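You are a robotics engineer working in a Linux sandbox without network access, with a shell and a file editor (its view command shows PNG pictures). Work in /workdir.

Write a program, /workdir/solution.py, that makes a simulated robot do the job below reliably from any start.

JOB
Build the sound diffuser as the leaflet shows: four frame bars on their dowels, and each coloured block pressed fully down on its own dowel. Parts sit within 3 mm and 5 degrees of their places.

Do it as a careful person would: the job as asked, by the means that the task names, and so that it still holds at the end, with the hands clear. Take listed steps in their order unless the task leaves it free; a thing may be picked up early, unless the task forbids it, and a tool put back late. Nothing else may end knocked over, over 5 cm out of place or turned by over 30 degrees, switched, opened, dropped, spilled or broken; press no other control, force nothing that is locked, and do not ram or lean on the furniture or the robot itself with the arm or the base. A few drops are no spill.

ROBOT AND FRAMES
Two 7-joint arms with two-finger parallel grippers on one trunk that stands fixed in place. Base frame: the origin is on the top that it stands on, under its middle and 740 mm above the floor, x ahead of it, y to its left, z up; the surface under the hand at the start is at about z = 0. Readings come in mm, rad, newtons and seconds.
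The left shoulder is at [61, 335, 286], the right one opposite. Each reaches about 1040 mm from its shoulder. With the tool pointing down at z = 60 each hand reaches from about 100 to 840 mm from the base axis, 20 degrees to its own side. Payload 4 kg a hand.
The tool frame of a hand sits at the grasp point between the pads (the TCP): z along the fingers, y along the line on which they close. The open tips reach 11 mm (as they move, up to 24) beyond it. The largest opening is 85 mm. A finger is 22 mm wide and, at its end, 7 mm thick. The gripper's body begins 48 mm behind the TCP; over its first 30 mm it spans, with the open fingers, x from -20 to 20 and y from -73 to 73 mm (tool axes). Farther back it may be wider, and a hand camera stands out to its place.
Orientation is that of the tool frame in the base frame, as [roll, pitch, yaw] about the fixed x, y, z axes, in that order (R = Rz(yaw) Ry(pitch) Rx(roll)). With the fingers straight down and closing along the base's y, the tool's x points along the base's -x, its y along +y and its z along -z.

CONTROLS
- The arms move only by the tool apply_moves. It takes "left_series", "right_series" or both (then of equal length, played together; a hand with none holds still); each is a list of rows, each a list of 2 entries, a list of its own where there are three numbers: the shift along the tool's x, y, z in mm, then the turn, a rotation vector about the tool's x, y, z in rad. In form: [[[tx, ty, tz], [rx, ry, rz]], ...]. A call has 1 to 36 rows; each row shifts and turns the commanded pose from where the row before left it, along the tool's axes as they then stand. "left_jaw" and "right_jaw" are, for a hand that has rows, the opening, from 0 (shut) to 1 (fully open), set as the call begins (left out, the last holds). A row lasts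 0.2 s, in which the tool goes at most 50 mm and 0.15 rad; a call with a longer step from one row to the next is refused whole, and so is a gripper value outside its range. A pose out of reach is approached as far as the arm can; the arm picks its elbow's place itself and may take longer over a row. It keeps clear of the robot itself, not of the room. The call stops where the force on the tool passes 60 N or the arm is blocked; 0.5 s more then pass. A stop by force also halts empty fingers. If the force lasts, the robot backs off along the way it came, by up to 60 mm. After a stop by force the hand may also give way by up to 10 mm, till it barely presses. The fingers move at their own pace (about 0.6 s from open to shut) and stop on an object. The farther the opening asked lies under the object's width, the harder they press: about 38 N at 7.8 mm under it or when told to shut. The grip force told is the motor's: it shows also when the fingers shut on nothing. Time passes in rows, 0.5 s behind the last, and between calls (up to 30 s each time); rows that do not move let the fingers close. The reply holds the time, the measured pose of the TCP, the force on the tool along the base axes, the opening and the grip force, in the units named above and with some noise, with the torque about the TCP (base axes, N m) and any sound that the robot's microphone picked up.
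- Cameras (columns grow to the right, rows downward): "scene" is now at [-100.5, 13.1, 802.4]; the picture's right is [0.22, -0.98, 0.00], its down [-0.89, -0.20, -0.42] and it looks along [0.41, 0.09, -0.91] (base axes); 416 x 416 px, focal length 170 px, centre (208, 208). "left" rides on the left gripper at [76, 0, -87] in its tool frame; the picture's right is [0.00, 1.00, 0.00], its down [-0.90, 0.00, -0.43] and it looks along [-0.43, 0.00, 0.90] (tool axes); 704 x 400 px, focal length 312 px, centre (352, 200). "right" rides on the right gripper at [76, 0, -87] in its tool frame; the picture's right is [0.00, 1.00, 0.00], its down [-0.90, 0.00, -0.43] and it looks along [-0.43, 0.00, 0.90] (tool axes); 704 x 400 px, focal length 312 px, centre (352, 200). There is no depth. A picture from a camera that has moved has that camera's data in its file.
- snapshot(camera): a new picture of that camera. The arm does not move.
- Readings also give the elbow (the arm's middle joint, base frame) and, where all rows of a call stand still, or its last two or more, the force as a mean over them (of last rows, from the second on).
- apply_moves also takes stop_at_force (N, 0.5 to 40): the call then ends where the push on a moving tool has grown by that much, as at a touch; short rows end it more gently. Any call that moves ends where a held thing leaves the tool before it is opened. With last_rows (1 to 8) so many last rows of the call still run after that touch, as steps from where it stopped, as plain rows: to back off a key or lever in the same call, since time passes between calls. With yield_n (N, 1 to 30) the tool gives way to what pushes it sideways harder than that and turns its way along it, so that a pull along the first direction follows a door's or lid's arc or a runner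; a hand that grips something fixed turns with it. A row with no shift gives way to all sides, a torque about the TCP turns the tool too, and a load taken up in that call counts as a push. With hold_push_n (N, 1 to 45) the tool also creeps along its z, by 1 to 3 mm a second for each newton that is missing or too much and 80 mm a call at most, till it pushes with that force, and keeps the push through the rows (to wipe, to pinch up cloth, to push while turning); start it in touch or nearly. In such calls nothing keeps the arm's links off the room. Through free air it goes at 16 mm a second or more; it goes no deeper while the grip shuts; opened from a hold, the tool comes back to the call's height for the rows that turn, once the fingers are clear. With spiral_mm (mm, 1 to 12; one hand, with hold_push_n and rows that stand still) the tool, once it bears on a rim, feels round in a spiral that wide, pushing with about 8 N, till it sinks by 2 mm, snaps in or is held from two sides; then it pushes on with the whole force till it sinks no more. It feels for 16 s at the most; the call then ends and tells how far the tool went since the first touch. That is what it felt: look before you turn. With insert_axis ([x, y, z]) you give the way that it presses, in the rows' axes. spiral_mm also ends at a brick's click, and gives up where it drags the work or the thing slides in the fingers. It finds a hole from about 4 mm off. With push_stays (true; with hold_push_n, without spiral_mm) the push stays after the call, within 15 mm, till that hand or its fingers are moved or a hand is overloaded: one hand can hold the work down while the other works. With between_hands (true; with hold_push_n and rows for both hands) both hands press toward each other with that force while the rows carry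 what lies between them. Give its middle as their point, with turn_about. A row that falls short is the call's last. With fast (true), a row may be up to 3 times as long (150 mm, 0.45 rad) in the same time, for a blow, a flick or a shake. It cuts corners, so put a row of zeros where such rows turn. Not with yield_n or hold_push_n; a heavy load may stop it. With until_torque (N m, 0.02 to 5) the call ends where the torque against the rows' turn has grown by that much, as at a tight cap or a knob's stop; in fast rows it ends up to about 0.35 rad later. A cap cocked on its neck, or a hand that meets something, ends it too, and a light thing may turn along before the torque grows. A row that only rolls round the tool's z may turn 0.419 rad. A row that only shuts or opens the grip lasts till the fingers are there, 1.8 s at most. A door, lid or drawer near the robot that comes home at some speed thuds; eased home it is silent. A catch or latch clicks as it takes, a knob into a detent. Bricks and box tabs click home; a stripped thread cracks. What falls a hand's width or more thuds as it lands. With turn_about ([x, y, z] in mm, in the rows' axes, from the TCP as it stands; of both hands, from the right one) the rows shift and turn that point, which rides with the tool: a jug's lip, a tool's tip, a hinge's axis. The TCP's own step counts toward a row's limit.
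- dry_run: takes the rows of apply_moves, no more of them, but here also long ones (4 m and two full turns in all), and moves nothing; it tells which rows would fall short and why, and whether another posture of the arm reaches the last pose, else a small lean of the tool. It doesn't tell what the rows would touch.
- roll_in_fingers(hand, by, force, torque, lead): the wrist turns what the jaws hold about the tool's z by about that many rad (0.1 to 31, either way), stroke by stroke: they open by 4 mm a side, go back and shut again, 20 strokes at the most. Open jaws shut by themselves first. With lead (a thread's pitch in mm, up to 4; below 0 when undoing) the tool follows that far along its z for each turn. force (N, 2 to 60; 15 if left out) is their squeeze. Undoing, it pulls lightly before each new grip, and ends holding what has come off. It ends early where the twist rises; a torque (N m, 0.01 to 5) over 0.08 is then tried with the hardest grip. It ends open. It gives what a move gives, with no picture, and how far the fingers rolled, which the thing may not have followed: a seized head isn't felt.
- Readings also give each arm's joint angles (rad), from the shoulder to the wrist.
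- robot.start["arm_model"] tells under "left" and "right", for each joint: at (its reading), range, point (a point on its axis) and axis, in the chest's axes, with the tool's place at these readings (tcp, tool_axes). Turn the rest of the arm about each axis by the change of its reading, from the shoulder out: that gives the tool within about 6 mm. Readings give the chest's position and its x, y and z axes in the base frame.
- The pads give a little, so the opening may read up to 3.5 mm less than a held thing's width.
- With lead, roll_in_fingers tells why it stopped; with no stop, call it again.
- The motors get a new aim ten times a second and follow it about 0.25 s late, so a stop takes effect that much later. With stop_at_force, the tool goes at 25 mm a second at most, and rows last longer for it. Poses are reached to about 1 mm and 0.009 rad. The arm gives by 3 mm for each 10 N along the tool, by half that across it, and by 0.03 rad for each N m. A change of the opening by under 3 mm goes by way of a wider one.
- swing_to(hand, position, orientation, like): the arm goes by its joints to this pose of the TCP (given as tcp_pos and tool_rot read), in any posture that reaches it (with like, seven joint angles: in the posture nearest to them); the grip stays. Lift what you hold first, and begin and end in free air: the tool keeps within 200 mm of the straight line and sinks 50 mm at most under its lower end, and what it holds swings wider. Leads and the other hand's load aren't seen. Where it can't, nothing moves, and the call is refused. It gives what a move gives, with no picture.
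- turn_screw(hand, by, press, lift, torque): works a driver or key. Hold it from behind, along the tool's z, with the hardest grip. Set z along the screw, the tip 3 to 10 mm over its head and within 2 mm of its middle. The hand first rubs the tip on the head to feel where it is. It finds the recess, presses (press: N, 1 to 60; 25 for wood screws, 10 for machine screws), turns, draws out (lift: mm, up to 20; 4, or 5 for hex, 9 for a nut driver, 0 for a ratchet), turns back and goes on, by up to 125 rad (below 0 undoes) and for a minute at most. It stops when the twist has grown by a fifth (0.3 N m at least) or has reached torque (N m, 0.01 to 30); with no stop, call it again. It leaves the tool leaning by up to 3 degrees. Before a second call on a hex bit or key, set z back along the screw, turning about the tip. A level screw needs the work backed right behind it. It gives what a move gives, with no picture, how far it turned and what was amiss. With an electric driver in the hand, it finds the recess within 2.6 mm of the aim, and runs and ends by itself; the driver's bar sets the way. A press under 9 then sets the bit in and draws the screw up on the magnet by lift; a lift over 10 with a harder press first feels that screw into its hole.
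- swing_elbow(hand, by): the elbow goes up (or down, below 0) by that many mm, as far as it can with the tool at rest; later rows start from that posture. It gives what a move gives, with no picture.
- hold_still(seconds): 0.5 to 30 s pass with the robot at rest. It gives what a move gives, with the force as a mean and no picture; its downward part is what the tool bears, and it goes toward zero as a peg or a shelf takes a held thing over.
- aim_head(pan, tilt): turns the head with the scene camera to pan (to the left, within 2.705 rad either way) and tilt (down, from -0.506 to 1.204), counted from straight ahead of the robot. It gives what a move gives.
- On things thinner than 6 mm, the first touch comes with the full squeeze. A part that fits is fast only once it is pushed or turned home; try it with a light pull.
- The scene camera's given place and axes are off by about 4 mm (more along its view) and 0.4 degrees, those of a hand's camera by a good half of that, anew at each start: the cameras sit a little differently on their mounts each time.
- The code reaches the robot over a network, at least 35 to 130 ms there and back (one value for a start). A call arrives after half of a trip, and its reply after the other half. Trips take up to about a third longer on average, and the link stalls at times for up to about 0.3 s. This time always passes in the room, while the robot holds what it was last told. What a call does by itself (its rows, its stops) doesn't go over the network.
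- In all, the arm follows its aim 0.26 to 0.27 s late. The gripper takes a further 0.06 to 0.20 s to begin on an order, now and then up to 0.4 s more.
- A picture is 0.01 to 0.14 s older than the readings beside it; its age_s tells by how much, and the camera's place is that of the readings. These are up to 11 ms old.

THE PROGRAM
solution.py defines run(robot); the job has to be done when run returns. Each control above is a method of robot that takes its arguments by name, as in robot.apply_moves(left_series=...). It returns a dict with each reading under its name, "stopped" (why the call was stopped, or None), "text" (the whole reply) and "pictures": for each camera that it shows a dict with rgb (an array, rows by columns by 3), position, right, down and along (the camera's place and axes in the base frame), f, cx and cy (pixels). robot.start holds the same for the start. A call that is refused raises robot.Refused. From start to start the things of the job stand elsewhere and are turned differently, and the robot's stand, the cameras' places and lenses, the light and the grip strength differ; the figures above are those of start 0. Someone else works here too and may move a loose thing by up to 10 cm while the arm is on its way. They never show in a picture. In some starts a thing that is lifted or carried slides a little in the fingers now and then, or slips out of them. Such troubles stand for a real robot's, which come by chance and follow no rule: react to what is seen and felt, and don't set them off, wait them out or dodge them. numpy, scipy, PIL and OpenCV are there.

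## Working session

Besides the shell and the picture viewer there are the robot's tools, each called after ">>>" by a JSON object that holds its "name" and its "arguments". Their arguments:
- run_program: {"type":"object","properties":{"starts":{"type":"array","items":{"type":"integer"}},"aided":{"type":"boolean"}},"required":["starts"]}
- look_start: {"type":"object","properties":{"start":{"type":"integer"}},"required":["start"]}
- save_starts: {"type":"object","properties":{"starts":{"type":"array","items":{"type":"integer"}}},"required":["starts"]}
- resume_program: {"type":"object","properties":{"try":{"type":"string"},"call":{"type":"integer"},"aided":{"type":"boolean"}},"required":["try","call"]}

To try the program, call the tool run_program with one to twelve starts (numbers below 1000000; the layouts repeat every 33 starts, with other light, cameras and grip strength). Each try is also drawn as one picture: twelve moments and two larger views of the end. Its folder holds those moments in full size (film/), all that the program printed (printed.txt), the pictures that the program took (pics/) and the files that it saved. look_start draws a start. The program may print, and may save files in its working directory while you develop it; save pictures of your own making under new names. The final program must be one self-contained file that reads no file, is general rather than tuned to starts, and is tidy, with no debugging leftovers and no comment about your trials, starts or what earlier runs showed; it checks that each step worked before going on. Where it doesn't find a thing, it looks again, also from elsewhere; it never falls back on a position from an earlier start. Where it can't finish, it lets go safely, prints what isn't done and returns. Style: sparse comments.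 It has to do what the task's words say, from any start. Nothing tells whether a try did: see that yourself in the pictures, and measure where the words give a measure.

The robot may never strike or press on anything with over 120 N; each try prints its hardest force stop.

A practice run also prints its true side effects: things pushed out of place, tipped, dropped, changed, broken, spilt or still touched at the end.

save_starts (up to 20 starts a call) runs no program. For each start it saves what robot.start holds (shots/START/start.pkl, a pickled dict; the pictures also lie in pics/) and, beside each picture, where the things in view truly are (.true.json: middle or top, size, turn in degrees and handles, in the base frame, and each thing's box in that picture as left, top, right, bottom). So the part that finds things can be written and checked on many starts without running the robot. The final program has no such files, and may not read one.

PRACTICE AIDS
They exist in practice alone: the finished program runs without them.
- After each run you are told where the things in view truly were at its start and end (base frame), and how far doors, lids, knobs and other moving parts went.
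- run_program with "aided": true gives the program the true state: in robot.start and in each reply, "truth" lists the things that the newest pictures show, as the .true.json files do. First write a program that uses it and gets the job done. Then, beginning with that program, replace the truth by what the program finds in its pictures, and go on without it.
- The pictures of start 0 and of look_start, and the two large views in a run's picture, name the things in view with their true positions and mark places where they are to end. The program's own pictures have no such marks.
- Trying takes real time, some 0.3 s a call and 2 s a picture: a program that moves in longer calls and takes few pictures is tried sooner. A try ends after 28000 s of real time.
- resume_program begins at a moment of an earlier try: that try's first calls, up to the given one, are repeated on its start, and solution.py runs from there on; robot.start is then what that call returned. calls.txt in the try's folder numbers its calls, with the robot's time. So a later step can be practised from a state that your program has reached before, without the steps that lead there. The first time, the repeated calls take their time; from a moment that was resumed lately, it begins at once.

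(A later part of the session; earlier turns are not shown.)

```bash
cd /workdir && cat src/d_scene.py
```

```text
LEAFLET_SIZE, LEAFLET_LEAN = (40.0, 424.0, 320.0), 0.35
LEAST_MATCH, SURE_MATCH = 0.25, 0.48


def find_leaflets(views):
    """Boxes round the standing leaflets: a long white foot with white leaning back over it."""
    grid, half = ground_grid(((380, 680), (-700, 1100))), round(LEAFLET_SIZE[1] / 2 / CELL)

    def whiteness(heights):
        seen = sum(sample(np.dstack([v.odds["white"] * v.clear, v.clear]), v.project(grid + (z * LEAFLET_LEAN, 0, z)))
                   for v in views for z in heights)
        return seen[..., 0] / (seen[..., 1] + 0.1), seen[..., 1] > 0.9

    white, seen = whiteness((2,))
    foot = cv2.filter2D(white, -1, np.float32([[-1] * 5 + [0] + [1] * 5]) / 5)
    foot = foot * (whiteness(range(10, 200, 20))[0] > 0.25) - np.float32(0.15) * seen
    shifts, scores, found = range(-12, 13), [], []
    for shift in shifts:
        line = cv2.line(np.zeros((2 * half + 1, 25), np.float32), (12 + shift, 0), (12 - shift, 2 * half), 1.0)
        scores.append(cv2.filter2D(foot, -1, line / line.sum(), borderType=cv2.BORDER_CONSTANT) - 0.001 * abs(shift))
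    score, which = np.max(scores, 0), np.argmax(scores, 0)
    while score.max() > 0.04 and len(found) < 2:
        cell = np.unravel_index(score.argmax(), score.shape)
        T = flat(*grid[cell], shifts[which[cell]] / half) @ pose(turn=(0, LEAFLET_LEAN, 0))
        found.append(Box(T @ pose((LEAFLET_SIZE[0] / 2, 0, LEAFLET_SIZE[2] / 2)), LEAFLET_SIZE))
        score[abs(grid[..., 1] - grid[cell][1]) < LEAFLET_SIZE[1]] = 0
    return found


def behind(leaflets, part):
    places = [carry(inv(leaflet.T), part.middle) + (leaflet.size[0] / 2, 0, 0) for leaflet in leaflets]
    return any(x > -15 and abs(y) < LEAFLET_SIZE[1] / 2 + 5 for x, y, _ in places)


class Clutter(Box):
    """Whatever else lies on the table. Its height is not known, so it is shunned the more the lower one gets."""

    def __init__(self, views, known):
        super().__init__(pose(), (4000, 4000, 100))
        grid, seen = ground_grid(TABLE_AREA), 0.3
        for view in views:
            shown = view.clear * (1 - view.cover(known, 3))
            seen = seen + sample(np.dstack([view.odds["table"] * shown, shown]), view.project(grid))
        covered = ndimage.binary_opening(seen[..., 0] < 0.25 * seen[..., 1], iterations=4)
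        self.room = np.float32(CELL * ndimage.distance_transform_edt(~ndimage.binary_fill_holes(covered)))

    def distance(self, points):
        across = sample(self.room, (points[..., :2] - np.min(TABLE_AREA, 1)) / CELL + 0.5)
        return np.maximum(across, points[..., 2] / 6)


def dowel_marks(T, views, blockers):
    """How plainly a dowel's top shows on each of the 16 block positions."""
    marks = np.zeros((4, 4))
    for row, col in np.ndindex(4, 4):
        dowel, seen = Shape([], [((col - 1.5) * PITCH, (1.5 - row) * PITCH, 0)]), []
        for view in views:
            points, tangents, on_dowel = dowel.edges(T, view, blockers)
            if len(points):
                _, offset, strength, reach = find_edges(view, carry(T, points), tangents @ T[:3, :3].T, on_dowel, 1)
                seen.extend(strength * (abs(offset) < reach))
        marks[row, col] = np.mean(seen) if seen else np.nan
    return marks


def orient_board(T, views, blockers):
    """Turns the board's frame so that its two empty positions lie as in the leaflet. Gives the margin too."""
    marks = dowel_marks(T, views, blockers)
    marks = np.nan_to_num(marks / np.nanmedian(marks), nan=0.5)
    empty = np.array([[kind is None for kind in row] for row in PATTERN])
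    misfit = [marks[np.rot90(empty, k)].mean() for k in range(4)]
    return T @ flat(0, 0, 0, int(np.argmin(misfit)) * PI / 2), float(np.diff(np.sort(misfit))[0])


def find_board(views, filled=(), area=TABLE_AREA):
    """The board's pose up to a quarter turn, or None."""
    grid = ground_grid(area)
    kinds = {"board"} | {PLACES[i].kind for i in filled}
    for x, y, yaw in footprints(occupancy(views, kinds, (BOARD_TOP,), grid), grid, *SIZE["board"][:2], 0.35):
        return refine(flat(x, y, 0, yaw), Shape([PLATE]), views)[0]
    return None


def lean(part):
    return math.acos(min(1.0, abs(part.T[2, :3]).max()))


def rests(part):
    """Whether the part lies or stands flat on the table."""
    return lean(part) < 0.004 and abs(part.bottom) < 0.2


def settled(part, known):
    """The poses near that of a leaning part in which it lies flat on something."""
    up = max((sign * axis for axis in part.T[:3, :3].T for sign in (1, -1)), key=lambda axis: axis[2])
    turn = np.cross(up, (0, 0, 1)) / np.sinc(lean(part) / PI)
    laid = part.at(pose(part.middle, turn) @ pose(-part.middle) @ part.T)
    heights = {0, DOWEL_TOP} | {round(box.top) for box in known if box.distance(part.middle) < 60}
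    return [laid.at(raised(laid.T, z - laid.bottom)) for z in heights if abs(z - laid.bottom) < 9 and lean(part) < 0.5]


def fit_part(part, views, blockers, reaches=(6, 4, 2.5, 1.5), rim=1.0):
    """Fits a loose part to the pictures. Gives it with how well it matches, from 0 to 1."""
    upward = abs(part.T[2, :3]) > 0.7
    freedom = (*np.where(upward, 0, 20), *np.where(upward, 0.5, 0))
    if not rests(part):
        freedom = np.multiply((1, 1, 1, 0.015, 0.015, 0.015), len(views))
    T, support, _ = refine(part.T, plain(part), views, blockers, freedom, reaches)
    inside, outside = colour_match(part.at(T), views, blockers)
    sunk = np.clip(-part.at(T).bottom / 12 - 0.15, 0, 1)
    return part.at(T), support * max(0.0, inside - rim * outside) * (1 - sunk)


def in_sight(part, views, blockers):
    points = part.surface(20)[0]
    return any(view.shows(points, blockers).mean() > 0.7 for view in views)


def overlap(a, b):
    return gap(a.T, b.T) < 200 and b.distance(a.surface(9)[0]).min() < -4


def on_table(views, kind, stance, grid):
    """Where a part may rest on the table in this stance, the likeliest first."""
    length, width, height = abs(stance[:3, :3] @ SIZE[kind]).round()
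    filled = occupancy(views, [kind], (2, height / 2, height - 2), grid)
    for x, y, yaw in footprints(filled, grid, length, width, 0.15):
        yield standing(kind, stance, x, y, yaw)


def tumbled(views, kind, known, near):
    """Where a part may lean on other things or lie on them, round the given boxes."""
    images = [cv2.GaussianBlur(unexplained(view, kind, known), (0, 0), 1.5) for view in views]
    grid = ground_grid(TABLE_AREA)[::2, ::2]
    cells = np.array([grid + (0, 0, z) for z in (15, 35, 60, 90, 125)])
    votes = sum(sample(image, view.project(cells)) for view, image in zip(views, images))
    votes = ndimage.gaussian_filter(votes, (0, 1.2, 1.2))
    votes *= np.min([box.distance(cells[0]) for box in near], 0) < 70
    part, rng = Box(np.eye(4), SIZE[kind], kind), np.random.default_rng(0)
    while votes.max() > 0.3:
        seed = cells[np.unravel_index(votes.argmax(), votes.shape)]
        votes[np.linalg.norm(cells - seed, axis=-1) < 55] = 0
        sights = sorted((np.linalg.norm(view.eye - seed), i) for i, view in enumerate(views) if view.shows(seed[None]))
        solid = [TABLE] + [box for box in known if box.distance(seed) < part.size.max()]
        poses = np.array([pose(seed)] * 20)
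        for spread, swing in ((12, 2), (12, 0.6), (9, 0.4), (7, 0.25), (5, 0.15), (3, 0.1), (2, 0.06), (1.5, 0.03)):
            trials = np.repeat(poses, 20, 0)
            trials[:, :3, :3] = trials[:, :3, :3] @ Rotation.from_rotvec(rng.normal(0, swing, (400, 3))).as_matrix()
            trials[:, :3, 3] += rng.normal(0, spread, (400, 3))
            trials = np.vstack([poses, trials])
            points = part.surface(30)[0] @ trials[:, :3, :3].transpose(0, 2, 1) + trials[:, None, :3, 3]
            score = 15 * len(sights[:6]) * np.min([box.distance(points).min(1) for box in solid], 0).clip(max=0)
            for distance, i in sights[:6]:
                score += distance ** 2 * coverage(part, trials, views[i], images[i], 10)
            poses = trials[np.argsort(-score)[:20]]
        yield part.at(poses[0])


def find_parts(views, wanted, known, leaflets, near=(), doubt=lambda part: 0):
    """The loose parts in the pictures, with their matches. wanted gives their number by kind.

    With near, the boxes round which a part may have fallen, they are sought in any pose, else only upright.
    """
    grid, candidates, solid = ground_grid(TABLE_AREA), [], [*known, *COLUMNS]
    for kind, count in wanted.items():
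        searches = [(on_table(views, kind, STANCES[0], grid), count + 7)]
        if near and kind not in ("bar", "white"):
            searches.append((on_table(views, kind, STANCES[1], grid), count + 7))
        if near:
            searches.append((itertools.islice(tumbled(views, kind, known, near), count + 4), count + 2))
        for parts, limit in searches:
            free = (p for p in parts if not behind(leaflets, p) and not any(overlap(p, box) for box in solid))
            candidates += [fit_part(part, views, known) for part in itertools.islice(free, limit)]
    candidates += [fit_part(laid, views, known) for part, _ in candidates if not rests(part)
                   for laid in settled(part, known)]
    ranks = {part: match - doubt(part) + 0.06 * rests(part) + 0.06 * (lean(part) < 0.06) for part, match in candidates}
    found = {}
    for part in sorted(ranks, key=ranks.get, reverse=True):
        if ranks[part] > 0.2 and sum(p.kind == part.kind for p in found) < wanted[part.kind]:
            if not any(overlap(part, box) for box in [*found, *solid]):
                part, match = fit_part(part, views, [*known, *found], (4, 2.5, 1.5))
                if match - doubt(part) > LEAST_MATCH:
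                    found[part] = match - doubt(part)
    return found


def sides(part):
    """The poses that look the same but for where the holes are."""
    return [part.at(part.T @ stance) for stance in STANCES if abs(abs(stance[:3, :3]) @ part.size - part.size).max() < 2]


def hole_sight(part, view, blockers):
    """How large each of the part's holes would appear."""
    ray = view.eye - holes(part)
    distance = np.linalg.norm(ray, axis=1)
    facing = -ray @ part.T[:3, 2] / distance
    return view.shows(holes(part), blockers) * (facing > 0.3) * facing * (300 / distance) ** 2


def hole_mark(part, views, blockers):
    """How far the shades at the part's holes lie outside those of the face round them, and how well they were seen."""
    spokes = np.array([(math.cos(a), math.sin(a), 0) for a in np.arange(24) * PI / 12]) @ part.T[:3, :3].T
    marks, weights = [], []
    for view in views:
        for hole, weight in zip(holes(part), hole_sight(part, view, blockers)):
            rings = hole + np.multiply.outer((1, 2, 3, 6.5), spokes)
            shade = np.log(sample(view.image, view.project(rings)).mean(-1) + 8)
            marks.append(np.sqrt(np.mean((shade[:3] - shade[:3].clip(shade[3].min(), shade[3].max())) ** 2)))
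            weights.append(weight)
    return np.average([0.04, *marks], weights=[0.15, *weights]), sum(weights)


def fit_held(held, view, known):
    """How the part sits in the fingers, where it may have slid or turned, and the share of its edges met."""
    image, closing = np.maximum(unexplained(view, held.kind, known), -0.15), abs(held.T[1, :3]) > 0.7
    slant = np.clip(-view.tool[2, 0], -0.4, 0.4)
    slides = {(3 * round(share * slant * z / 3), 0, z) for z in range(-24, 37, 4) for share in (0, 0.7, 1.4)}
    tilts = ((0, 0.002), (0, 0.1), (0.14, 0.1), (-0.14, 0.1), (0.3, 0.1), (-0.3, 0.1))
    guesses = [((0, 0, 0), 0, 0.002, 0.7)] + [(slide, *tilt, 5) for slide in sorted(slides) for tilt in tilts]
    pivot, poses, measures = pose((0, 0, 12)), [], []
    for slide, tilt, swing, give in guesses:
        guess = view.tool @ pivot @ pose(slide, (0, tilt, 0)) @ inv(pivot) @ held.T
        freedom = (*np.where(closing, 1, give), *np.where(closing, swing, 0.008))
        T, support, count = refine(guess, plain(held), [view], known, freedom, (3, 2, 1.3, 0.9, 0.6))
        poses.append(inv(view.tool) @ T)
        x, _, z = (inv(pivot) @ poses[-1] @ inv(held.T) @ pivot)[:3, 3]
        astray = abs(x - np.clip(x, *sorted((0, slant * max(z, 0)))))
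        doubt = (0.11 * (give > 1) + 0.2 * swing + 0.15 * angle(poses[-1], held.T)
                 + 0.008 * astray + 0.002 * (abs(x) + max(0, -z)))
        measures.append((support, count, coverage(held, [T], view, image, 6)[0], doubt))
    support, count, covered, doubt = np.transpose(measures)
    edges = (support - 0.44) * (0.55 + 0.45 * count / max(count.max(), 1))
    best = np.argmax(edges + 0.27 * covered / max(covered.max(), 1e-6) - doubt)
    note("  held", holes(held.at(poses[best])).mean(0) - holes(held).mean(0), Rotation.from_matrix((poses[best] @ inv(held.T))[:3, :3]).as_rotvec(degrees=True), support[0], support[best], "SLIP" * int(best > 0))  #D
    return held.at(poses[best]), support[best]
```

```bash
cd /workdir && cat src/e_plan.py src/f_rig.py
```

```text
SAFE_HEIGHT = 142.0
PICK_ROOM, TIGHT_ROOM, RELEASE_ROOM, SHOVE_ROOM = 16.0, 8.0, 6.0, 7.0
TILTS = (0, 0.15, -0.15, 0.3, -0.3, 0.45, -0.45, -0.6, 0.6, -0.8, -1.0, -1.15)


def pointing(x, y, z, yaw, tilt=0.0):
    """A tool pose with the fingers down, tilted about the line on which they close."""
    return flat(x, y, z, yaw) @ pose(turn=(0, PI + tilt, 0))


def heading(tool):
    yaw = math.atan2(-tool[0, 1], tool[1, 1])
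    return yaw, math.atan2(-tool[:2, 2] @ (math.cos(yaw), math.sin(yaw)), -tool[2, 2])


def level(tool):
    return pointing(*tool[:3, 3], *heading(tool))


def backed_off(tool, by):
    """The pose from which the open fingers slide down round a part."""
    up = (0, 0, 1) - tool[2, 1] * tool[:3, 1]
    return pose(by * up / np.linalg.norm(up)) @ tool


def joints(hand, tool):
    """The joint angles with the elbow up, and the wrist's distance from the shoulder."""
    wrist = tool[:3, 3] - WRIST * tool[:3, 2] - SHOULDER[hand]
    distance, side = np.linalg.norm(wrist), 1 if hand == "left" else -1
    swing = math.atan2(wrist[1], wrist[0])
    elbow = math.acos(np.clip((distance ** 2 - UPPER_ARM ** 2 - FOREARM ** 2) / (2 * UPPER_ARM * FOREARM), -1, 1))
    lift = (math.atan2(math.hypot(*wrist[:2]), wrist[2])
            - math.atan2(FOREARM * math.sin(elbow), UPPER_ARM + FOREARM * math.cos(elbow)))
    R = inv(flat(0, 0, 0, swing) @ pose(turn=(0, lift + elbow, 0))) @ tool
    twist, bend, roll = math.atan2(R[1, 2], R[0, 2]), math.acos(np.clip(R[2, 2], -1, 1)), math.atan2(-R[2, 1], R[2, 0])
    return [-side * swing, lift, 0.0, elbow, side * twist, bend, side * roll], distance


def reach_slack(hand, tool):
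    """Below 0 out of reach, from 1 on well within it."""
    (swing, _, _, _, twist, bend, roll), distance = joints(hand, tool)
    return min((distance - 252) / 40, (724 - distance) / 50, (2.75 - abs(roll)) / 0.5, (1.97 - bend) / 0.2,
               (bend - 0.2) / 0.3, (2.0 - abs(twist)) / 0.5, (2.2 - abs(swing)) / 0.4)


@functools.lru_cache(None)
def hand_points(width, room):
    boxes = [(box, 7) for w in (width, min(85, width + room)) for box in fingers(w)] + [(box, 14) for box in HAND_BODY]
    points = np.vstack([box.surface(step)[0] for box, step in boxes])
    return points[np.unique(np.round(points / 2), axis=0, return_index=True)[1]]


def clearance(points, obstacles):
    """The least room between the points and the (box, margin) obstacles, up to 20 mm."""
    room, low, high = 20.0, points.min(0), points.max(0)
    for box, margin in obstacles:
        extent = abs(box.T[:3, :3]) @ box.size / 2 + room + margin
        if (box.middle + extent > low).all() and (box.middle - extent < high).all():
            near = points[(abs(points - box.middle) < extent).all(1)]
            if len(near):
                room = min(room, box.distance(near).min() - margin)
    return room


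def outline(tool, held=None):
    points = hand_points(36, PICK_ROOM)
    return carry(tool, np.vstack([points, held.corners()]) if held else points)


def hover(tool, held, height, least=50):
    """The pose above in which the hand and its load are clear of this height."""
    return raised(tool, max(height - outline(tool, held)[:, 2].min(), least))


def robot_room(hand, points):
    """How far the points keep from the columns of the arms and of the head."""
    columns = [(*SHOULDER[h][:2], 60, 350 if h == hand else 750) for h in HANDS] + [(-15, 0, 64, 900)]
    return min(np.hypot(points[:, 0] - x, points[:, 1] - y).min(initial=200, where=points[:, 2] < top) - radius
               for x, y, radius, top in columns)


def pose_cost(hand, tool, held, room, obstacles):
    """What it costs to grip or let go of the held part at this pose."""
    slack, tilt = reach_slack(hand, tool), heading(tool)[1]
    if slack < 0 or not -1.25 < tilt < 0.85:
        return math.inf
    above = hover(tool, held, SAFE_HEIGHT)
    slack = min(slack, reach_slack(hand, above), *(robot_room(hand, outline(T)) / 15 for T in (tool, above)))
    if slack < 0:
        return math.inf
    way = [tool] + [backed_off(tool, by) for by in (20, 45) if abs(tool[2, 1]) > 0.03]
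    free = min(clearance(carry(T, hand_points(grip_width(held), room)), obstacles) for T in way)
    if free < 0:
        return math.inf
    return 3 * max(0, 1 - slack) ** 2 + 3 * max(0, 1 - free / 7) ** 2 + 2 * tilt ** 2


def grip_width(held):
    return float(held.size[np.argmax(abs(held.T[1, :3]))])


def grips(part):
    """Ways to take the part as (cost, tool pose), cheapest first."""
    up, found = int(np.argmax(abs(part.T[2, :3]))), []
    height, down = part.size[up], -part.T[:3, up] * np.sign(part.T[2, up])
    for axis in (a for a in range(3) if a != up and part.size[a] < 65):
        other = 3 - axis - up
        spare = int((part.size[other] / 2 - 16) / 13)
        depths = (13.5, 10, 7) if height < 20 else [d for d in (35, 29, 21, 13) if d < height - 5]
        for sign, tilt, depth, shift in itertools.product((1, -1), TILTS, depths, range(-spare, spare + 1)):
            tool = pose(part.middle + 13 * shift * part.T[:3, other] - (height - depth) / 2 * down)
            tool[:3, :3] = np.column_stack([np.cross(sign * part.T[:3, axis], down), sign * part.T[:3, axis], down])
            tool = tool @ pose(turn=(0, tilt, 0)) @ pose((0, 0, depth / 2 - 8 * abs(tilt) - tip_reach(part.size[axis])))
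            cost = abs(tilt) + 100 / depth - 100 / depths[0] + (0.6 if part.kind == "bar" else 0.15) * abs(shift)
            found.append((cost + 3 * abs(tool[2, 1]), tool))
    return sorted(found, key=lambda grip: grip[0])


def grip_depth(held):
    """How far the part reaches in between the fingers."""
    points = held.surface(4)[0]
    return tip_reach(grip_width(held)) - points[abs(points[:, 0]) < 11, 2].min(initial=99)


def turns(part):
    count = 2 if part.kind == "bar" else 4
    return [part.T @ flat(0, 0, 0, 2 * PI * k / count) for k in range(count)]


def flips_needed(part):
    """How many quarter turns in the hand bring the part's holes to face down."""
    if part.T[2, 2] > 0.7:
        return 0
    return 1 if (abs(part.T[2, 0]) > 0.7 if part.kind == "bar" else part.T[2, 2] > -0.7) else 2


def on_dowel(part, target):
    """Whether the part needs nothing but a push to get to this pose on the board."""
    off = part.middle - target[:3, 3]
    return math.hypot(*off[:2]) < 3 and abs(off[2]) < 7 and angle(part.T, target) < 0.07


class Target:
    """A pose in which a part may be set down: on a place of the board, or aside, to be taken on from there."""

    def __init__(self, T, place=None, cost=0.0, look_ahead=None):
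        self.T, self.place, self.cost, self.look_ahead = T, place, cost, look_ahead

    def onward_cost(self):
        return self.look_ahead(self.T) if self.look_ahead else 0.0


class Plan:
    """A hand takes the part at the pose pick and sets it down at the target."""

    def __init__(self, cost, hand, part, pick, room, target):
        self.cost, self.hand, self.part, self.pick, self.room = cost, hand, part, pick, room
        self.target, self.place = target.T, target.place
        self.held = part.at(inv(pick) @ part.T)
        self.drop = level(target.T @ inv(self.held.T))
        self.on_dowel = target.place is not None and on_dowel(part, target.T)


class Shove(Plan):
    """A hand pushes the part, from the pose pick, out of a spot where the fingers have no room."""


def is_banned(hand, tool, banned):
    return any(h == hand and gap(T, tool) < 30 and angle(T, tool) < 0.1 for h, T in banned)


def best_drop(hand, held, targets, obstacles, bound=math.inf):
    """The cheapest of the targets for a held part, with its cost, or None."""
    best, back = None, inv(held.T)
    for target in targets:
        tool = target.T @ back
        if target.cost < bound and abs(tool[2, 1]) < 0.4 and tool[2, 2] < -0.3:
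            cost = target.cost + pose_cost(hand, level(tool), held, RELEASE_ROOM, obstacles)
            if cost < bound and (cost := cost + target.onward_cost) < bound:
                best, bound = (cost, target), cost - 0.1
    return best


def best_plan(part, targets, obstacles, hand_costs, banned=(), bound=math.inf):
    """The cheapest plan that brings the part to one of the targets, or None."""
    best, targets = None, sorted(targets, key=lambda target: target.cost)
    for (own, pick), (hand, extra) in itertools.product(grips(part), hand_costs.items()):
        if own + extra >= bound or is_banned(hand, pick, banned):
            continue
        held = part.at(inv(pick) @ part.T)
        cost, room = pose_cost(hand, pick, held, PICK_ROOM, obstacles), PICK_ROOM
        if 1.5 < cost:
            cost, room = min((cost, room), (1.5 + pose_cost(hand, pick, held, TIGHT_ROOM, obstacles), TIGHT_ROOM))
        cost += own + extra
        if drop := cost < bound and best_drop(hand, held, targets, obstacles, bound - cost):
            best = Plan(cost + drop[0], hand, part, pick, room, drop[1])
            bound = best.cost - 0.1
    return best


def shoves(part):
    """Poses in which the shut fingers touch one of the part's sides, with the way in which they push it."""
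    for axis, sign, side, tilt, offset in itertools.product(range(3), (1, -1), (1, -1), (0, 0.35, -0.35), (0, 8, -8)):
        way, face = sign * part.T[:3, axis] * (1, 1, 0), part.corners()[CORNERS[:, axis] == -sign]
        if np.linalg.norm(way) > 0.6:
            way /= np.linalg.norm(way)
            tip = face.mean(0) + way * (min((face - face.mean(0)) @ way) - 14) + offset * np.cross(way, (0, 0, 1))
            tool = pointing(*tip[:2], face[:, 2].min() + 7, math.atan2(way[1], way[0]) + side * PI / 2, tilt)
            yield abs(offset) / 16, tool @ pose((0, 0, -tip_reach(0))), way


def best_shove(part, obstacles, banned, check):
    """The cheapest plan that pushes the part to a spot which passes the check, or None."""
    plans, nothing, points = [], Box(np.eye(4), (0, 0, 0)), part.surface(9)[0]
    beside = [(box, min(0, box.distance(points).min()) - 1.5) for box, _ in obstacles]
    for (own, tool, way), hand in itertools.product(shoves(part), HANDS):
        if is_banned(hand, tool, banned) or part.distance(carry(tool, hand_points(0, 0))).min() < -1:
            continue
        cost = pose_cost(hand, pose(-SHOVE_ROOM * way) @ tool, nothing, 0, obstacles)
        for length in range(15, 151, 15):
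            cost = max(cost, pose_cost(hand, pose(length * way) @ tool, nothing, 0, obstacles))
            if cost == math.inf or clearance(points + length * way, beside) < 0:
                break
            if length % 30 == 0:
                target = Target(pose(length * way) @ part.T)
                plans.append(Shove(own + cost + length / 100, hand, part, tool, 0, target))
    passes = functools.lru_cache(None)(lambda *spot: check(pose(spot - part.middle) @ part.T))
    return next((p for p in sorted(plans, key=lambda p: p.cost) if passes(*p.target[:3, 3].round())), None)


def open_air(hand, point):
    """The nearest spot over which the upright hand can turn freely."""
    spot, shoulder = np.array(point[:2], float), SHOULDER[hand][:2]
    for _ in range(3):
        for column in (shoulder * (1, -1), np.array([-15.0, 0])):
            spot[0] = max(spot[0], column[0] + math.sqrt(max(0, 195 ** 2 - (spot[1] - column[1]) ** 2)))
        spot[0] = min(spot[0], 460)
        radius = np.linalg.norm(spot - shoulder)
        spot = shoulder + (spot - shoulder) * np.clip(radius, 290, 620) / radius
    return spot


def overlook(hand, point, z, turn):
    """A pose for a look from over the point, with the hand turned by so much from its middle posture."""
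    spot, shoulder = open_air(hand, point), SHOULDER[hand]
    swing = math.atan2(spot[1] - shoulder[1], spot[0] - shoulder[0])
    return pointing(*spot, z, swing + PI - turn * np.sign(shoulder[1]))


def route(hand, start, goal, held, height):
    """Poses from one hovering pose to another, upright in between and round the hand's own shoulder."""
    ends, height = [], hover(pointing(0, 0, 0, 0), held, height + 10)[2, 3]
    for tool in (start, goal):
        out = open_air(hand, tool[:3, 3]) - SHOULDER[hand][:2]
        swing = math.atan2(out[1], out[0])
        ends.append([np.linalg.norm(out), swing, max(tool[2, 3], height), (heading(tool)[0] - swing) % (2 * PI)])
    path = []
    for radius, swing, z, yaw in np.linspace(*ends, 7):
        spot = open_air(hand, SHOULDER[hand][:2] + radius * np.array([math.cos(swing), math.sin(swing)]))
        path.append(pointing(*spot, z, np.clip(yaw, 0.45, 2 * PI - 0.45) + swing))
    return path + [goal]


def squared(T):
    """A part's pose in the tool frame once the pads have centred and squared it."""
    axis = T[:3, np.argmax(abs(T[1, :3]))]
    turn = np.cross(axis * np.sign(axis[1]), (0, 1, 0))
    return pose(T[:3, 3] * (1, 0, 1), turn) @ pose(-T[:3, 3]) @ T


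def way_in(place, filled):
    """The height over the board at which a part meets something, and a shift that keeps a bar off its neighbours."""
    beside = [PLACES[i] for i in filled if place.distance(PLACES[i].surface(9)[0]).min() < 4]
    away = np.zeros(3)
    for bar in beside * (place.kind == "bar"):
        away += -place.T[:3, 0] if carry(inv(place.T), bar.middle)[0] > 0 else place.T[:3, 1]
    return max([DOWEL_TOP] + [box.top for box in beside]) - BOARD_TOP, 1.3 * away


PARK = {"left": pointing(230, 620, 400, PI + 0.8), "right": pointing(230, -620, 400, PI - 0.8)}


class Setback(Exception):
    """A step did not go as planned."""


def steps_along(start, path, step, turn=0.14):
    """The start and the poses after it at which the rows of a move end."""
    poses = [start]
    for goal in path:
        start = poses[-1]
        shift, spin = carry(inv(start), goal[:3, 3]), Rotation.from_matrix((inv(start) @ goal)[:3, :3]).as_rotvec()
        count = math.ceil(max(np.linalg.norm(shift) / step, np.linalg.norm(spin) / turn) - 1e-4)
        poses += [start @ pose(shift * i / count, spin * i / count) for i in range(1, count + 1)]
    return poses


def rows_between(poses):
    changes = [inv(a) @ b for a, b in zip(poses, poses[1:])]
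    return [[T[:3, 3].tolist(), Rotation.from_matrix(T[:3, :3]).as_rotvec().tolist()] for T in changes]


class Rig:
    """The robot, working with one hand at a time while the other is parked."""

    def __init__(self, robot):
        self.robot, self.reading = robot, robot.start
        self.cameras = {hand: Camera(hand) for hand in HANDS}
        self.shift = {hand: np.zeros(3) for hand in HANDS}
        self.hand = self.aim = self.held = None
        self.stops, self.heard, self.safe_height = [], "", SAFE_HEIGHT

    def read(self, name):
        return self.reading[f"{self.hand}_{name}"]

    def measured(self):
        T = pose(self.read("tcp_pos"))
        T[:3, :3] = Rotation.from_euler("xyz", self.read("tool_rot")).as_matrix()
        return T

    @property
    def tool(self):
        """Where the tool is, in the same terms as its camera's pictures."""
        return pose(self.shift[self.hand]) @ self.measured()

    def holds(self):
        return self.held is not None and abs(self.read("width") + 1 - grip_width(self.held)) < 3

    def check_hold(self):
        if self.held and not self.holds():
            raise Setback(f"the {self.held.kind} part slipped out")

    def begin(self):
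        for self.hand in HANDS:
            self.aim = self.measured()
            x, _, z = self.aim[:3, 3]
            self.move(pose((min(450 - x, 0), 0, 400 - z)) @ self.aim, opening=85)
        for self.hand in reversed(HANDS):
            self.swing_home()

    def swing_home(self):
        """Brings the arm to its parking pose in a known posture, if the robot finds a way."""
        park = PARK[self.hand]
        try:
            self.reading = self.robot.swing_to(
                hand=self.hand, position=park[:3, 3].tolist(), like=[float(q) for q in joints(self.hand, park)[0]],
                orientation=Rotation.from_matrix(park[:3, :3]).as_euler("xyz").tolist())
            self.aim = park
        except self.robot.Refused:
            self.travel(park)

    def use(self, hand):
        if hand != self.hand:
            self.park()
            self.hand, self.aim = hand, PARK[hand]

    def park(self):
        if gap(self.aim, PARK[self.hand]) > 1:
            self.move(*route(self.hand, self.aim, PARK[self.hand], None, 2 * SAFE_HEIGHT))
            self.swing_home()

    def move(self, *path, opening=None, step=40, rest=0, **options):
        """Moves straight from pose to pose. Tells whether the arm got there unhindered."""
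        poses = steps_along(self.aim, path, step)
        poses += poses[-1:] * rest
        if opening is not None:
            options[self.hand + "_jaw"] = min(1.0, opening / 85)
        for first in range(0, len(poses) - 1, 36):
            stretch = poses[first:first + 37]
            try:
                self.reading = self.robot.apply_moves(**{self.hand + "_series": rows_between(stretch)}, **options)
            except self.robot.Refused as why:
                raise Setback(f"a move was refused: {why}") from why
            start, self.aim = self.aim, stretch[-1]
            self.heard += str(self.reading.get("heard", ""))
            trace(self, options)  #D
            if "on the row's line" in self.reading["text"] and gap(start, self.aim) > 0.1:
                way = (self.aim - start)[:3, 3] / gap(start, self.aim)
                self.aim = pose(way * ((self.measured() - self.aim)[:3, 3] @ way)) @ self.aim
                return False
            if self.reading["stopped"] or any("out of reach" in key for key in self.reading):
                self.aim = self.measured()
                return False
        if np.linalg.norm(self.read("wrist_force")) < 3:
            self.stops.append((self.measured(), self.aim))
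        return True

    def placing(self, point, spot):
        """The aim that brings a point riding with the tool to the spot, allowing for the arm's recent errors."""
        errors = [carry(got, point) - carry(aim, point) for got, aim in self.stops[-4:]
                  if gap(aim, self.aim) < 25 and angle(aim, self.aim) < 1e-4]
        error = self.shift[self.hand] + (np.mean(errors, 0) if errors else 0)
        return pose(spot - error - carry(self.aim, point)) @ self.aim

    def bring(self, point, spot, **options):
        return self.move(self.placing(point, spot), **options)

    def over(self, tool, least=50):
        return hover(tool, self.held, self.safe_height, least)

    def travel(self, goal, **options):
        if not self.move(*route(self.hand, self.aim, goal, self.held, self.safe_height), **options):
            self.check_hold()
            raise Setback("the arm was held up on its way")
        if gap(self.measured(), goal) > 5 or angle(self.measured(), goal) > 0.025:
            self.aim = self.measured()
            self.move(goal)

    def rise(self):
        if outline(self.aim, self.held)[:, 2].min() < self.safe_height - 5:
            way = [backed_off(self.aim, by) for by in (7, 20, 45)]
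            self.move(*way, self.over(way[-1], 0))

    def set_jaws(self, opening):
        self.move(opening=opening, rest=4)

    def can_follow(self, path):
        try:
            reply = self.robot.dry_run(**{self.hand + "_series": rows_between(steps_along(self.aim, path, 400, 1.0))})
        except self.robot.Refused:
            return True
        if any("fall short" in key for key in reply): note("DRY", reply["text"][:300])  #D
        return not any("fall short" in key for key in reply)

    def look(self):
        picture = self.robot.snapshot(camera=self.hand)["pictures"][self.hand]
        links = arm_links(self.robot.start["arm_model"], self.reading)
        view = View(picture, self.cameras[self.hand], self.read("width"), links)
        self.shift[self.hand] = view.tool[:3, 3] - self.read("tcp_pos")
        keep(self, view)  #D
        return view

    def look_from(self, goal):
        """A picture of the table from this pose, with whatever the hand holds masked out."""
        self.travel(goal, opening=None if self.held else 85)
        view = self.look()
        if self.held:
            view.clear *= 1 - view.cover([self.held.at(view.tool @ self.held.T)], 4)
        return view

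    def look_round(self, point, heights=(290, 290, 290), turns=(1.7, 0, -1.7)):
        return [self.look_from(overlook(self.hand, point, z, turn)) for z, turn in zip(heights, turns)]
```

```bash
cd /workdir && sed -n 1,310p src/g_job.py
```

```text
SURVEY = ((300, 370, 0, 0), (480, 350, 0, 0), (400, 90, PI, 0), (250, 90, PI, 0.3))
SURVEY_SHIFTS = ((0, 0, 0), (30, -50, -40), (-10, 50, -70))
BARE_BOARD = Shape([PLATE], [hole for bar in PLACES[:4] for hole in holes(bar)])
BOARD_FREEDOM = (20, 20, 1.5, 0.004, 0.004, 0.5)


class Bench:
    """What is known about the things on the table, and the ways of looking that keep it up to date."""

    def __init__(self, rig):
        self.rig = rig
        self.board, self.clutter, self.filled, self.loose, self.leaflets = None, None, [], [], []
        self.overview, self.latest, self.unsure, self.faint = [], [], [], []
        self.shifts = {hand: itertools.cycle(SURVEY_SHIFTS) for hand in HANDS}

    def placed(self, box):
        return box.at(self.board @ box.T)

    def built(self):
        return [self.placed(box) for box in assembly(self.filled).boxes]

    def others(self, *parts):
        return [p for p in self.loose if p not in parts]

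    def obstacles(self, *parts, clutter=False, give=0):
        """All things but these parts, each with the margin to keep from it. give lessens that of the ground."""
        dowels = [Box(self.board @ pose((x, y, 25)), (7, 7, 10)) for x, y, _ in assembly(self.filled).dowels]
        plate, *seated = self.built()
        return ([(box, 1 - give) for box in (TABLE, plate)] + [(box, 1) for box in seated + dowels]
                + [(part, 2.5) for part in self.others(*parts)] + [(box, 8) for box in self.leaflets]
                + [(self.clutter, 0)] * clutter)

    def mind_height(self):
        self.rig.safe_height = max(SAFE_HEIGHT, *(box.top + 30 for box in self.loose + self.built()))

    def open_places(self):
        return [i for i in range(len(PLACES)) if i not in self.filled]

    def missing(self):
        known = [p.kind for p in (*self.loose, self.rig.held) if p]
        counts = {kind: sum(PLACES[i].kind == kind for i in self.open_places()) - known.count(kind) for kind in STEPS}
        return {kind: count for kind, count in counts.items() if count > 0}

    def scan(self, hand):
        """Pictures of the hand's side of the table, from other spots each time."""
        self.rig.use(hand)
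        side, (dx, dy, dz) = np.sign(SHOULDER[hand][1]), next(self.shifts[hand])
        views = [self.rig.look_from(pointing(x + dx, 50 + side * (y + dy), 420 + dz, PI - side * turn, tilt))
                 for x, y, turn, tilt in SURVEY]
        if self.rig.cameras[hand].table is None:
            self.rig.cameras[hand].table = table_colour(views)
        return views

    def calibrate(self):
        """Learns from the bare board how the camera sits on its mount, and which way round the board lies."""
        camera, views = self.rig.cameras[self.rig.hand], []
        if (T := find_board(self.overview)) is not None:
            views = self.rig.look_round(T[:2, 3], (210, 170, 210), (2.2, 0.7, -0.9))
            T = find_board(views, area=around(T[:2, 3], 260))
        if T is None:
            return False
        T = refine(T, BARE_BOARD, views, reaches=(8, 6, 4, 2.9, 2, 1.5), camera=camera)[0]
        T, margin = orient_board(T, views, ())
        T, support, _ = refine(T, assembly([]), views, reaches=(2, 1.5, 1, 1), camera=camera)
        note("calibrated", T[:2, 3], math.degrees(yaw_of(T)), margin, support, camera.error[:3, 3])  #D
        if margin < 0.4 or support < 0.75:
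            camera.error = np.eye(4)
            return False
        self.board = T
        self.overview += views
        return True

    def survey(self):
        waiting = list(HANDS)
        for hand in HANDS * 3:
            if hand in waiting:
                self.overview += self.scan(hand)
                if self.calibrate():
                    waiting.remove(hand)
        if waiting:
            raise Setback("the board was not made out")
        self.leaflets = find_leaflets(self.overview)
        found = find_parts(self.overview, self.missing(), self.built(), self.leaflets)
        note("found", len(found), sorted((round(m, 2), p.kind) for p, m in found.items())[:3])  #D
        self.clutter = Clutter(self.overview, [*found, *self.built()])
        self.loose = [part for part in found if not self.doubt(part)]
        if self.missing():
            self.look_again(self.board[:3, 3])

    def doubt(self, part):
        """Pieces of the other things on the table may look a little like parts."""
        return 0.25 * (self.clutter.distance(part.middle * (1, 1, 0)) < 1)

    def looks(self, point):
        """Pictures from round the point, round the board, over the whole table and round the faint parts."""
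        rig = self.rig
        yield rig.look_round(point)
        if np.linalg.norm((point - self.board[:3, 3])[:2]) > 80:
            yield rig.look_round(self.board[:3, 3])
        for hand in [rig.hand] if rig.held else sorted(HANDS, key=lambda h: h != rig.hand):
            yield self.scan(hand)
        for part in self.faint[:2]:
            rig.use(rig.hand if rig.held else min(HANDS, key=lambda h: np.linalg.norm(SHOULDER[h] - part.middle)))
            yield rig.look_round(part.middle)

    def look_again(self, point):
        """Looks, beginning at the point, till no part is missing or faint."""
        self.latest = []
        for views in self.looks(point):
            self.latest += views
            self.update(point)
            if not (self.missing() or self.faint):
                break

    def update(self, point):
        """Brings all that the latest pictures show up to date. Something may have fallen near the point."""
        views, self.loose = self.latest, self.others(*self.faint)
        self.update_board(views)
        for part in list(self.loose):
            blockers = self.others(part) + self.built()
            if in_sight(part, views, blockers):
                fitted, match = fit_part(part, views, blockers, rim=0.5)
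                part.T = fitted.T
                if match < 0.33:
                    note("gone", part.kind, part.middle, match)  #D
                    self.loose.remove(part)
        known = self.loose + self.built()
        near = known + [Box(pose((*point[:2], 0)), (160, 160, 30))]
        found = find_parts(views, self.missing(), known, self.leaflets, near, self.doubt)
        note("refound", [(p.kind, p.middle.round(), p.T[2, :3].round(2), round(m, 2)) for p, m in found.items()], self.missing())  #D
        self.loose += found
        self.unsure += found
        self.faint = [part for part, match in found.items() if match < SURE_MATCH]
        self.mind_height()

    def update_board(self, views):
        shape = assembly(self.filled)
        T, support, count = refine(self.board, shape, views, self.loose, reaches=(2.9, 2, 1.5, 1.5))
        if support < 0.7 and (found := find_board(views, self.filled, around(self.board[:2, 3], 260))) is not None:
            found = flat(*found[:3, 3], yaw_of(self.board) + wrap(yaw_of(found) - yaw_of(self.board), PI / 2))
            if not self.filled:
                found = orient_board(found, views, self.loose)[0]
            fit = refine(found, shape, views)
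            T, support, count = max((T, support, count), fit, key=lambda f: f[1] * min(f[2], 300))
        note("update board", T[:2, 3], math.degrees(yaw_of(T)), support, count)  #D
        if support > 0.6 and count > 100:
            self.board = T

    def track_board(self, view, *blockers):
        """The board as this picture shows it, which takes in the arm's errors of height and lean."""
        fits = [refine(self.board, assembly(self.filled), [view], [*self.loose, *blockers], BOARD_FREEDOM, reaches)
                for reaches in ((2.9, 2.5, 2, 1.2, 1), (5, 4, 2.9, 2, 1.2, 1))]
        T, support, count = max(fits, key=lambda fit: fit[1])
        note("  board", (inv(self.board) @ T)[:3, 3], math.degrees(yaw_of(inv(self.board) @ T)), support, count)  #D
        if support < 0.6 or count < 40:
            raise Setback("the board is not where it was")
        self.board = flat(*T[:2, 3], 0, yaw_of(T))
        return T

    def track_held(self, view):
        held, support = fit_held(self.rig.held, view, self.built() + self.loose)
        if support > 0.5:
            self.rig.held = held

    def track_part(self, part, view):
        if view.eye[2] < 1.5 * part.top:  # A level view does not tell how far off a tall part stands.
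            return
        fitted, match = fit_part(part, [view], self.others(part) + self.built(), (6, 4, 2.5, 1.5, 1), rim=0)
        note("  part", fitted.middle - part.middle, math.degrees(angle(fitted.T, part.T)), match)  #D
        if match < 0.35:
            raise Setback(f"the {part.kind} part is not where it was")
        part.T = fitted.T

    def is_seated(self, index, views, board):
        """Whether the pictures show the part down on its place; None if they hardly show it."""
        place = PLACES[index].at(board @ PLACES[index].T)
        blockers = self.loose + [self.placed(PLACES[i]) for i in self.filled if i != index]
        fits = [refine(raised(place.T, lift), plain(place), views, blockers, (1, 1, 3, 0.02, 0.02, 0.01), (3, 2, 1.2, 1))
                for lift in (0, 9)]
        T, support, count = fits[int(fits[1][1] > fits[0][1] + 0.05)]
        off = np.linalg.norm(holes(place.at(T)) - holes(place), axis=1).max()
        note("  seated", index, T[:3, 3] - place.middle, off, support, fits[1][1], count)  #D
        return None if count < 20 else bool(support > 0.5 and off < 4.5)

    def confirm(self, index):
        """Looks at a part that has just been let go on its place, a second time from elsewhere if in doubt."""
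        view = self.rig.look()
        if self.is_seated(index, [view], self.track_board(view, self.placed(PLACES[index]))):
            return True
        views = self.rig.look_round(self.board[:3, 3], (230, 230, 230))
        self.update_board(views)
        return self.is_seated(index, views, self.board)

    def inspect(self):
        """Looks the whole assembly over and reopens the places whose parts are seen not to sit."""
        views = self.rig.look_round(self.board[:3, 3], (230, 230, 230))
        self.update_board(views)
        self.filled = [i for i in self.filled if self.is_seated(i, views, self.board) is not False]

    def find_holes(self, part):
        """Finds out on which side a part that was found anew has its holes."""
        rig, blockers, options = self.rig, self.others(part) + self.built(), sides(part)
        for tries_left in range(4, -1, -1):
            marks, seen = np.transpose([hole_mark(side, self.latest, blockers) for side in options])
            unseen = [side for side, weight in zip(options, seen) if weight < 0.5]
            note("  holes", part.kind, np.array([side.T[2, 2] for side in options]), marks, seen)  #D
            if marks.max() > 0.1 or len(unseen) < 2 or not tries_left:
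                break
            hand, tool = self.vantage(unseen, blockers)
            if hand is None:
                break
            rig.use(hand)
            self.latest.append(rig.look_from(tool))
            part.T = fit_part(part, self.latest, blockers, (2, 1.5))[0].T
            options = sides(part)
        part.T = options[int(np.argmax(marks + [0.003 * side.T[2, 2] for side in options]))].T

    def vantage(self, options, blockers):
        """The hand and the pose from which the holes would show best in these poses of a part."""
        view, best = copy.copy(self.latest[-1]), (0.2, None, None)
        z = self.rig.safe_height + 20
        for hand, side, turn in itertools.product(HANDS, np.arange(12) * PI / 6, (-2.2, -1.1, 0, 1.1, 2.2)):
            tool = overlook(hand, options[0].middle + (140 * math.cos(side), 140 * math.sin(side), 0), z, turn)
            view.given = tool @ view.camera.mount
            if reach_slack(hand, tool) > 0 and all(gap(view.given, old.given) > 20 for old in self.latest):
                worth = sum(min(0.7, hole_sight(option, view, blockers).sum()) for option in options)
                best = max(best, (worth - 0.15 * (hand != self.rig.hand), hand, tool), key=lambda b: b[0])
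        return best[1:]

    def free_spots(self, part):
        """Bare spots of the table with room round them, as (cost, x, y)."""
        grid = ground_grid(((100, 520), (-400, 500)))
        room = np.minimum(self.clutter.distance(grid) - 15, 110)
        for box in self.others(part) + self.built() + self.leaflets + COLUMNS + [HEAD_POLE]:
            room = np.minimum(room, np.min([box.distance(grid + (0, 0, z)) for z in (10, 60)], 0))
        room -= 0.05 * np.linalg.norm(grid - (330, 50, 0), axis=-1)
        spots = []
        for _ in range(8):
            cell = np.unravel_index(room.argmax(), room.shape)
            spots.append((max(0, 80 - room[cell]) / 25, *grid[cell][:2]))
            room[np.linalg.norm(grid - grid[cell], axis=-1) < 70] = -100
        return spots


PATIENCE = 40
GIVE = 2.5
SIGHT_BIAS = np.array([0.5, 0, 0])
TAPS = [(2.0, PI * k / 1.5) for k in (0, 1, 2, 0.5, 1.5, 2.5)] + [(3.4, PI * (k + 0.5) / 3) for k in range(6)]


class Job:
    def __init__(self, robot):
        self.rig = Rig(robot)
        self.bench = Bench(self.rig)
        self.banned, self.regrip, self.idle = [], False, 0

    def board_targets(self, part):
        """The open places of the part's kind over which nothing lies, in each of its turns."""
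        bench, targets = self.bench, []
        for i in bench.open_places():
            place = bench.placed(PLACES[i])
            shaft = Box(raised(place.T, 60), place.size + (0, 0, 120))
            if place.kind == part.kind and not any(overlap(p, shaft) for p in bench.others(part)):
                targets += [Target(T, i) for T in turns(place)]
        return [target for target in targets if on_dowel(part, target.T)] or targets

    def table_targets(self, part, flips, ahead=True):
        """Poses on free spots from which the part needs that many flips."""
        obstacles = [(box, 8) for box, _ in self.bench.obstacles(part, clutter=True) if box is not TABLE]
        targets, look_ahead = [], functools.partial(self.onward_cost, part) if ahead else None
        for (cost, x, y), stance, yaw in itertools.product(self.bench.free_spots(part), STANCES, np.arange(8) * PI / 4):
            aside = standing(part.kind, stance, x, y, yaw)
            if flips_needed(aside) == flips and (flips < flips_needed(part) or gap(aside.T, part.T) > 50):
                if clearance(aside.surface(15)[0], obstacles) > 0:
                    targets.append(Target(aside.T, None, cost, look_ahead))
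        return targets

    def onward_cost(self, part, T):
        """How hard it is to bring the part a step nearer to the board once it stands at T."""
        flips = flips_needed(part.at(T))
        targets = self.table_targets(part, flips - 1, False) if flips else self.board_targets(part)
        obstacles = self.bench.obstacles(part, clutter=flips > 0)
        if plan := best_plan(part.at(T), targets, obstacles, dict.fromkeys(HANDS, 0)):
            return 0 if flips else plan.cost
        return 8 if flips < flips_needed(part) else math.inf

    def is_freed(self, part, T):
        """Whether a push to T keeps the part off the clutter and gives the fingers room that they lack now."""
        clutter, obstacles = self.bench.clutter, self.bench.obstacles(part)
        if clutter.distance(part.at(T).surface(15)[0]).min() < min(5, clutter.distance(part.surface(15)[0]).min()):
            return False
        targets, hands = self.table_targets(part, flips_needed(part), False), dict.fromkeys(HANDS, 0)
        return best_plan(part.at(T), targets, obstacles, hands) and not best_plan(part, targets, obstacles, hands, self.banned)

    def cheapest(self, parts, targets_for):
        costs = {hand: 0.4 * (hand != self.rig.hand) for hand in sorted(HANDS, key=lambda h: h != self.rig.hand)}
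        best = None
        for part in parts:
            bound = best.cost - 0.1 if best else math.inf
            obstacles = self.bench.obstacles(part, clutter=targets_for != self.board_targets)
            best = best_plan(part, targets_for(part), obstacles, costs, self.banned, bound) or best
        return best

    def push(self, part):
        return best_shove(part, self.bench.obstacles(part), self.banned, functools.partial(self.is_freed, part))

    def carry_on(self, parts, kind):
        """The best way to carry one of the parts onto the board, else to a better stance or spot."""
```

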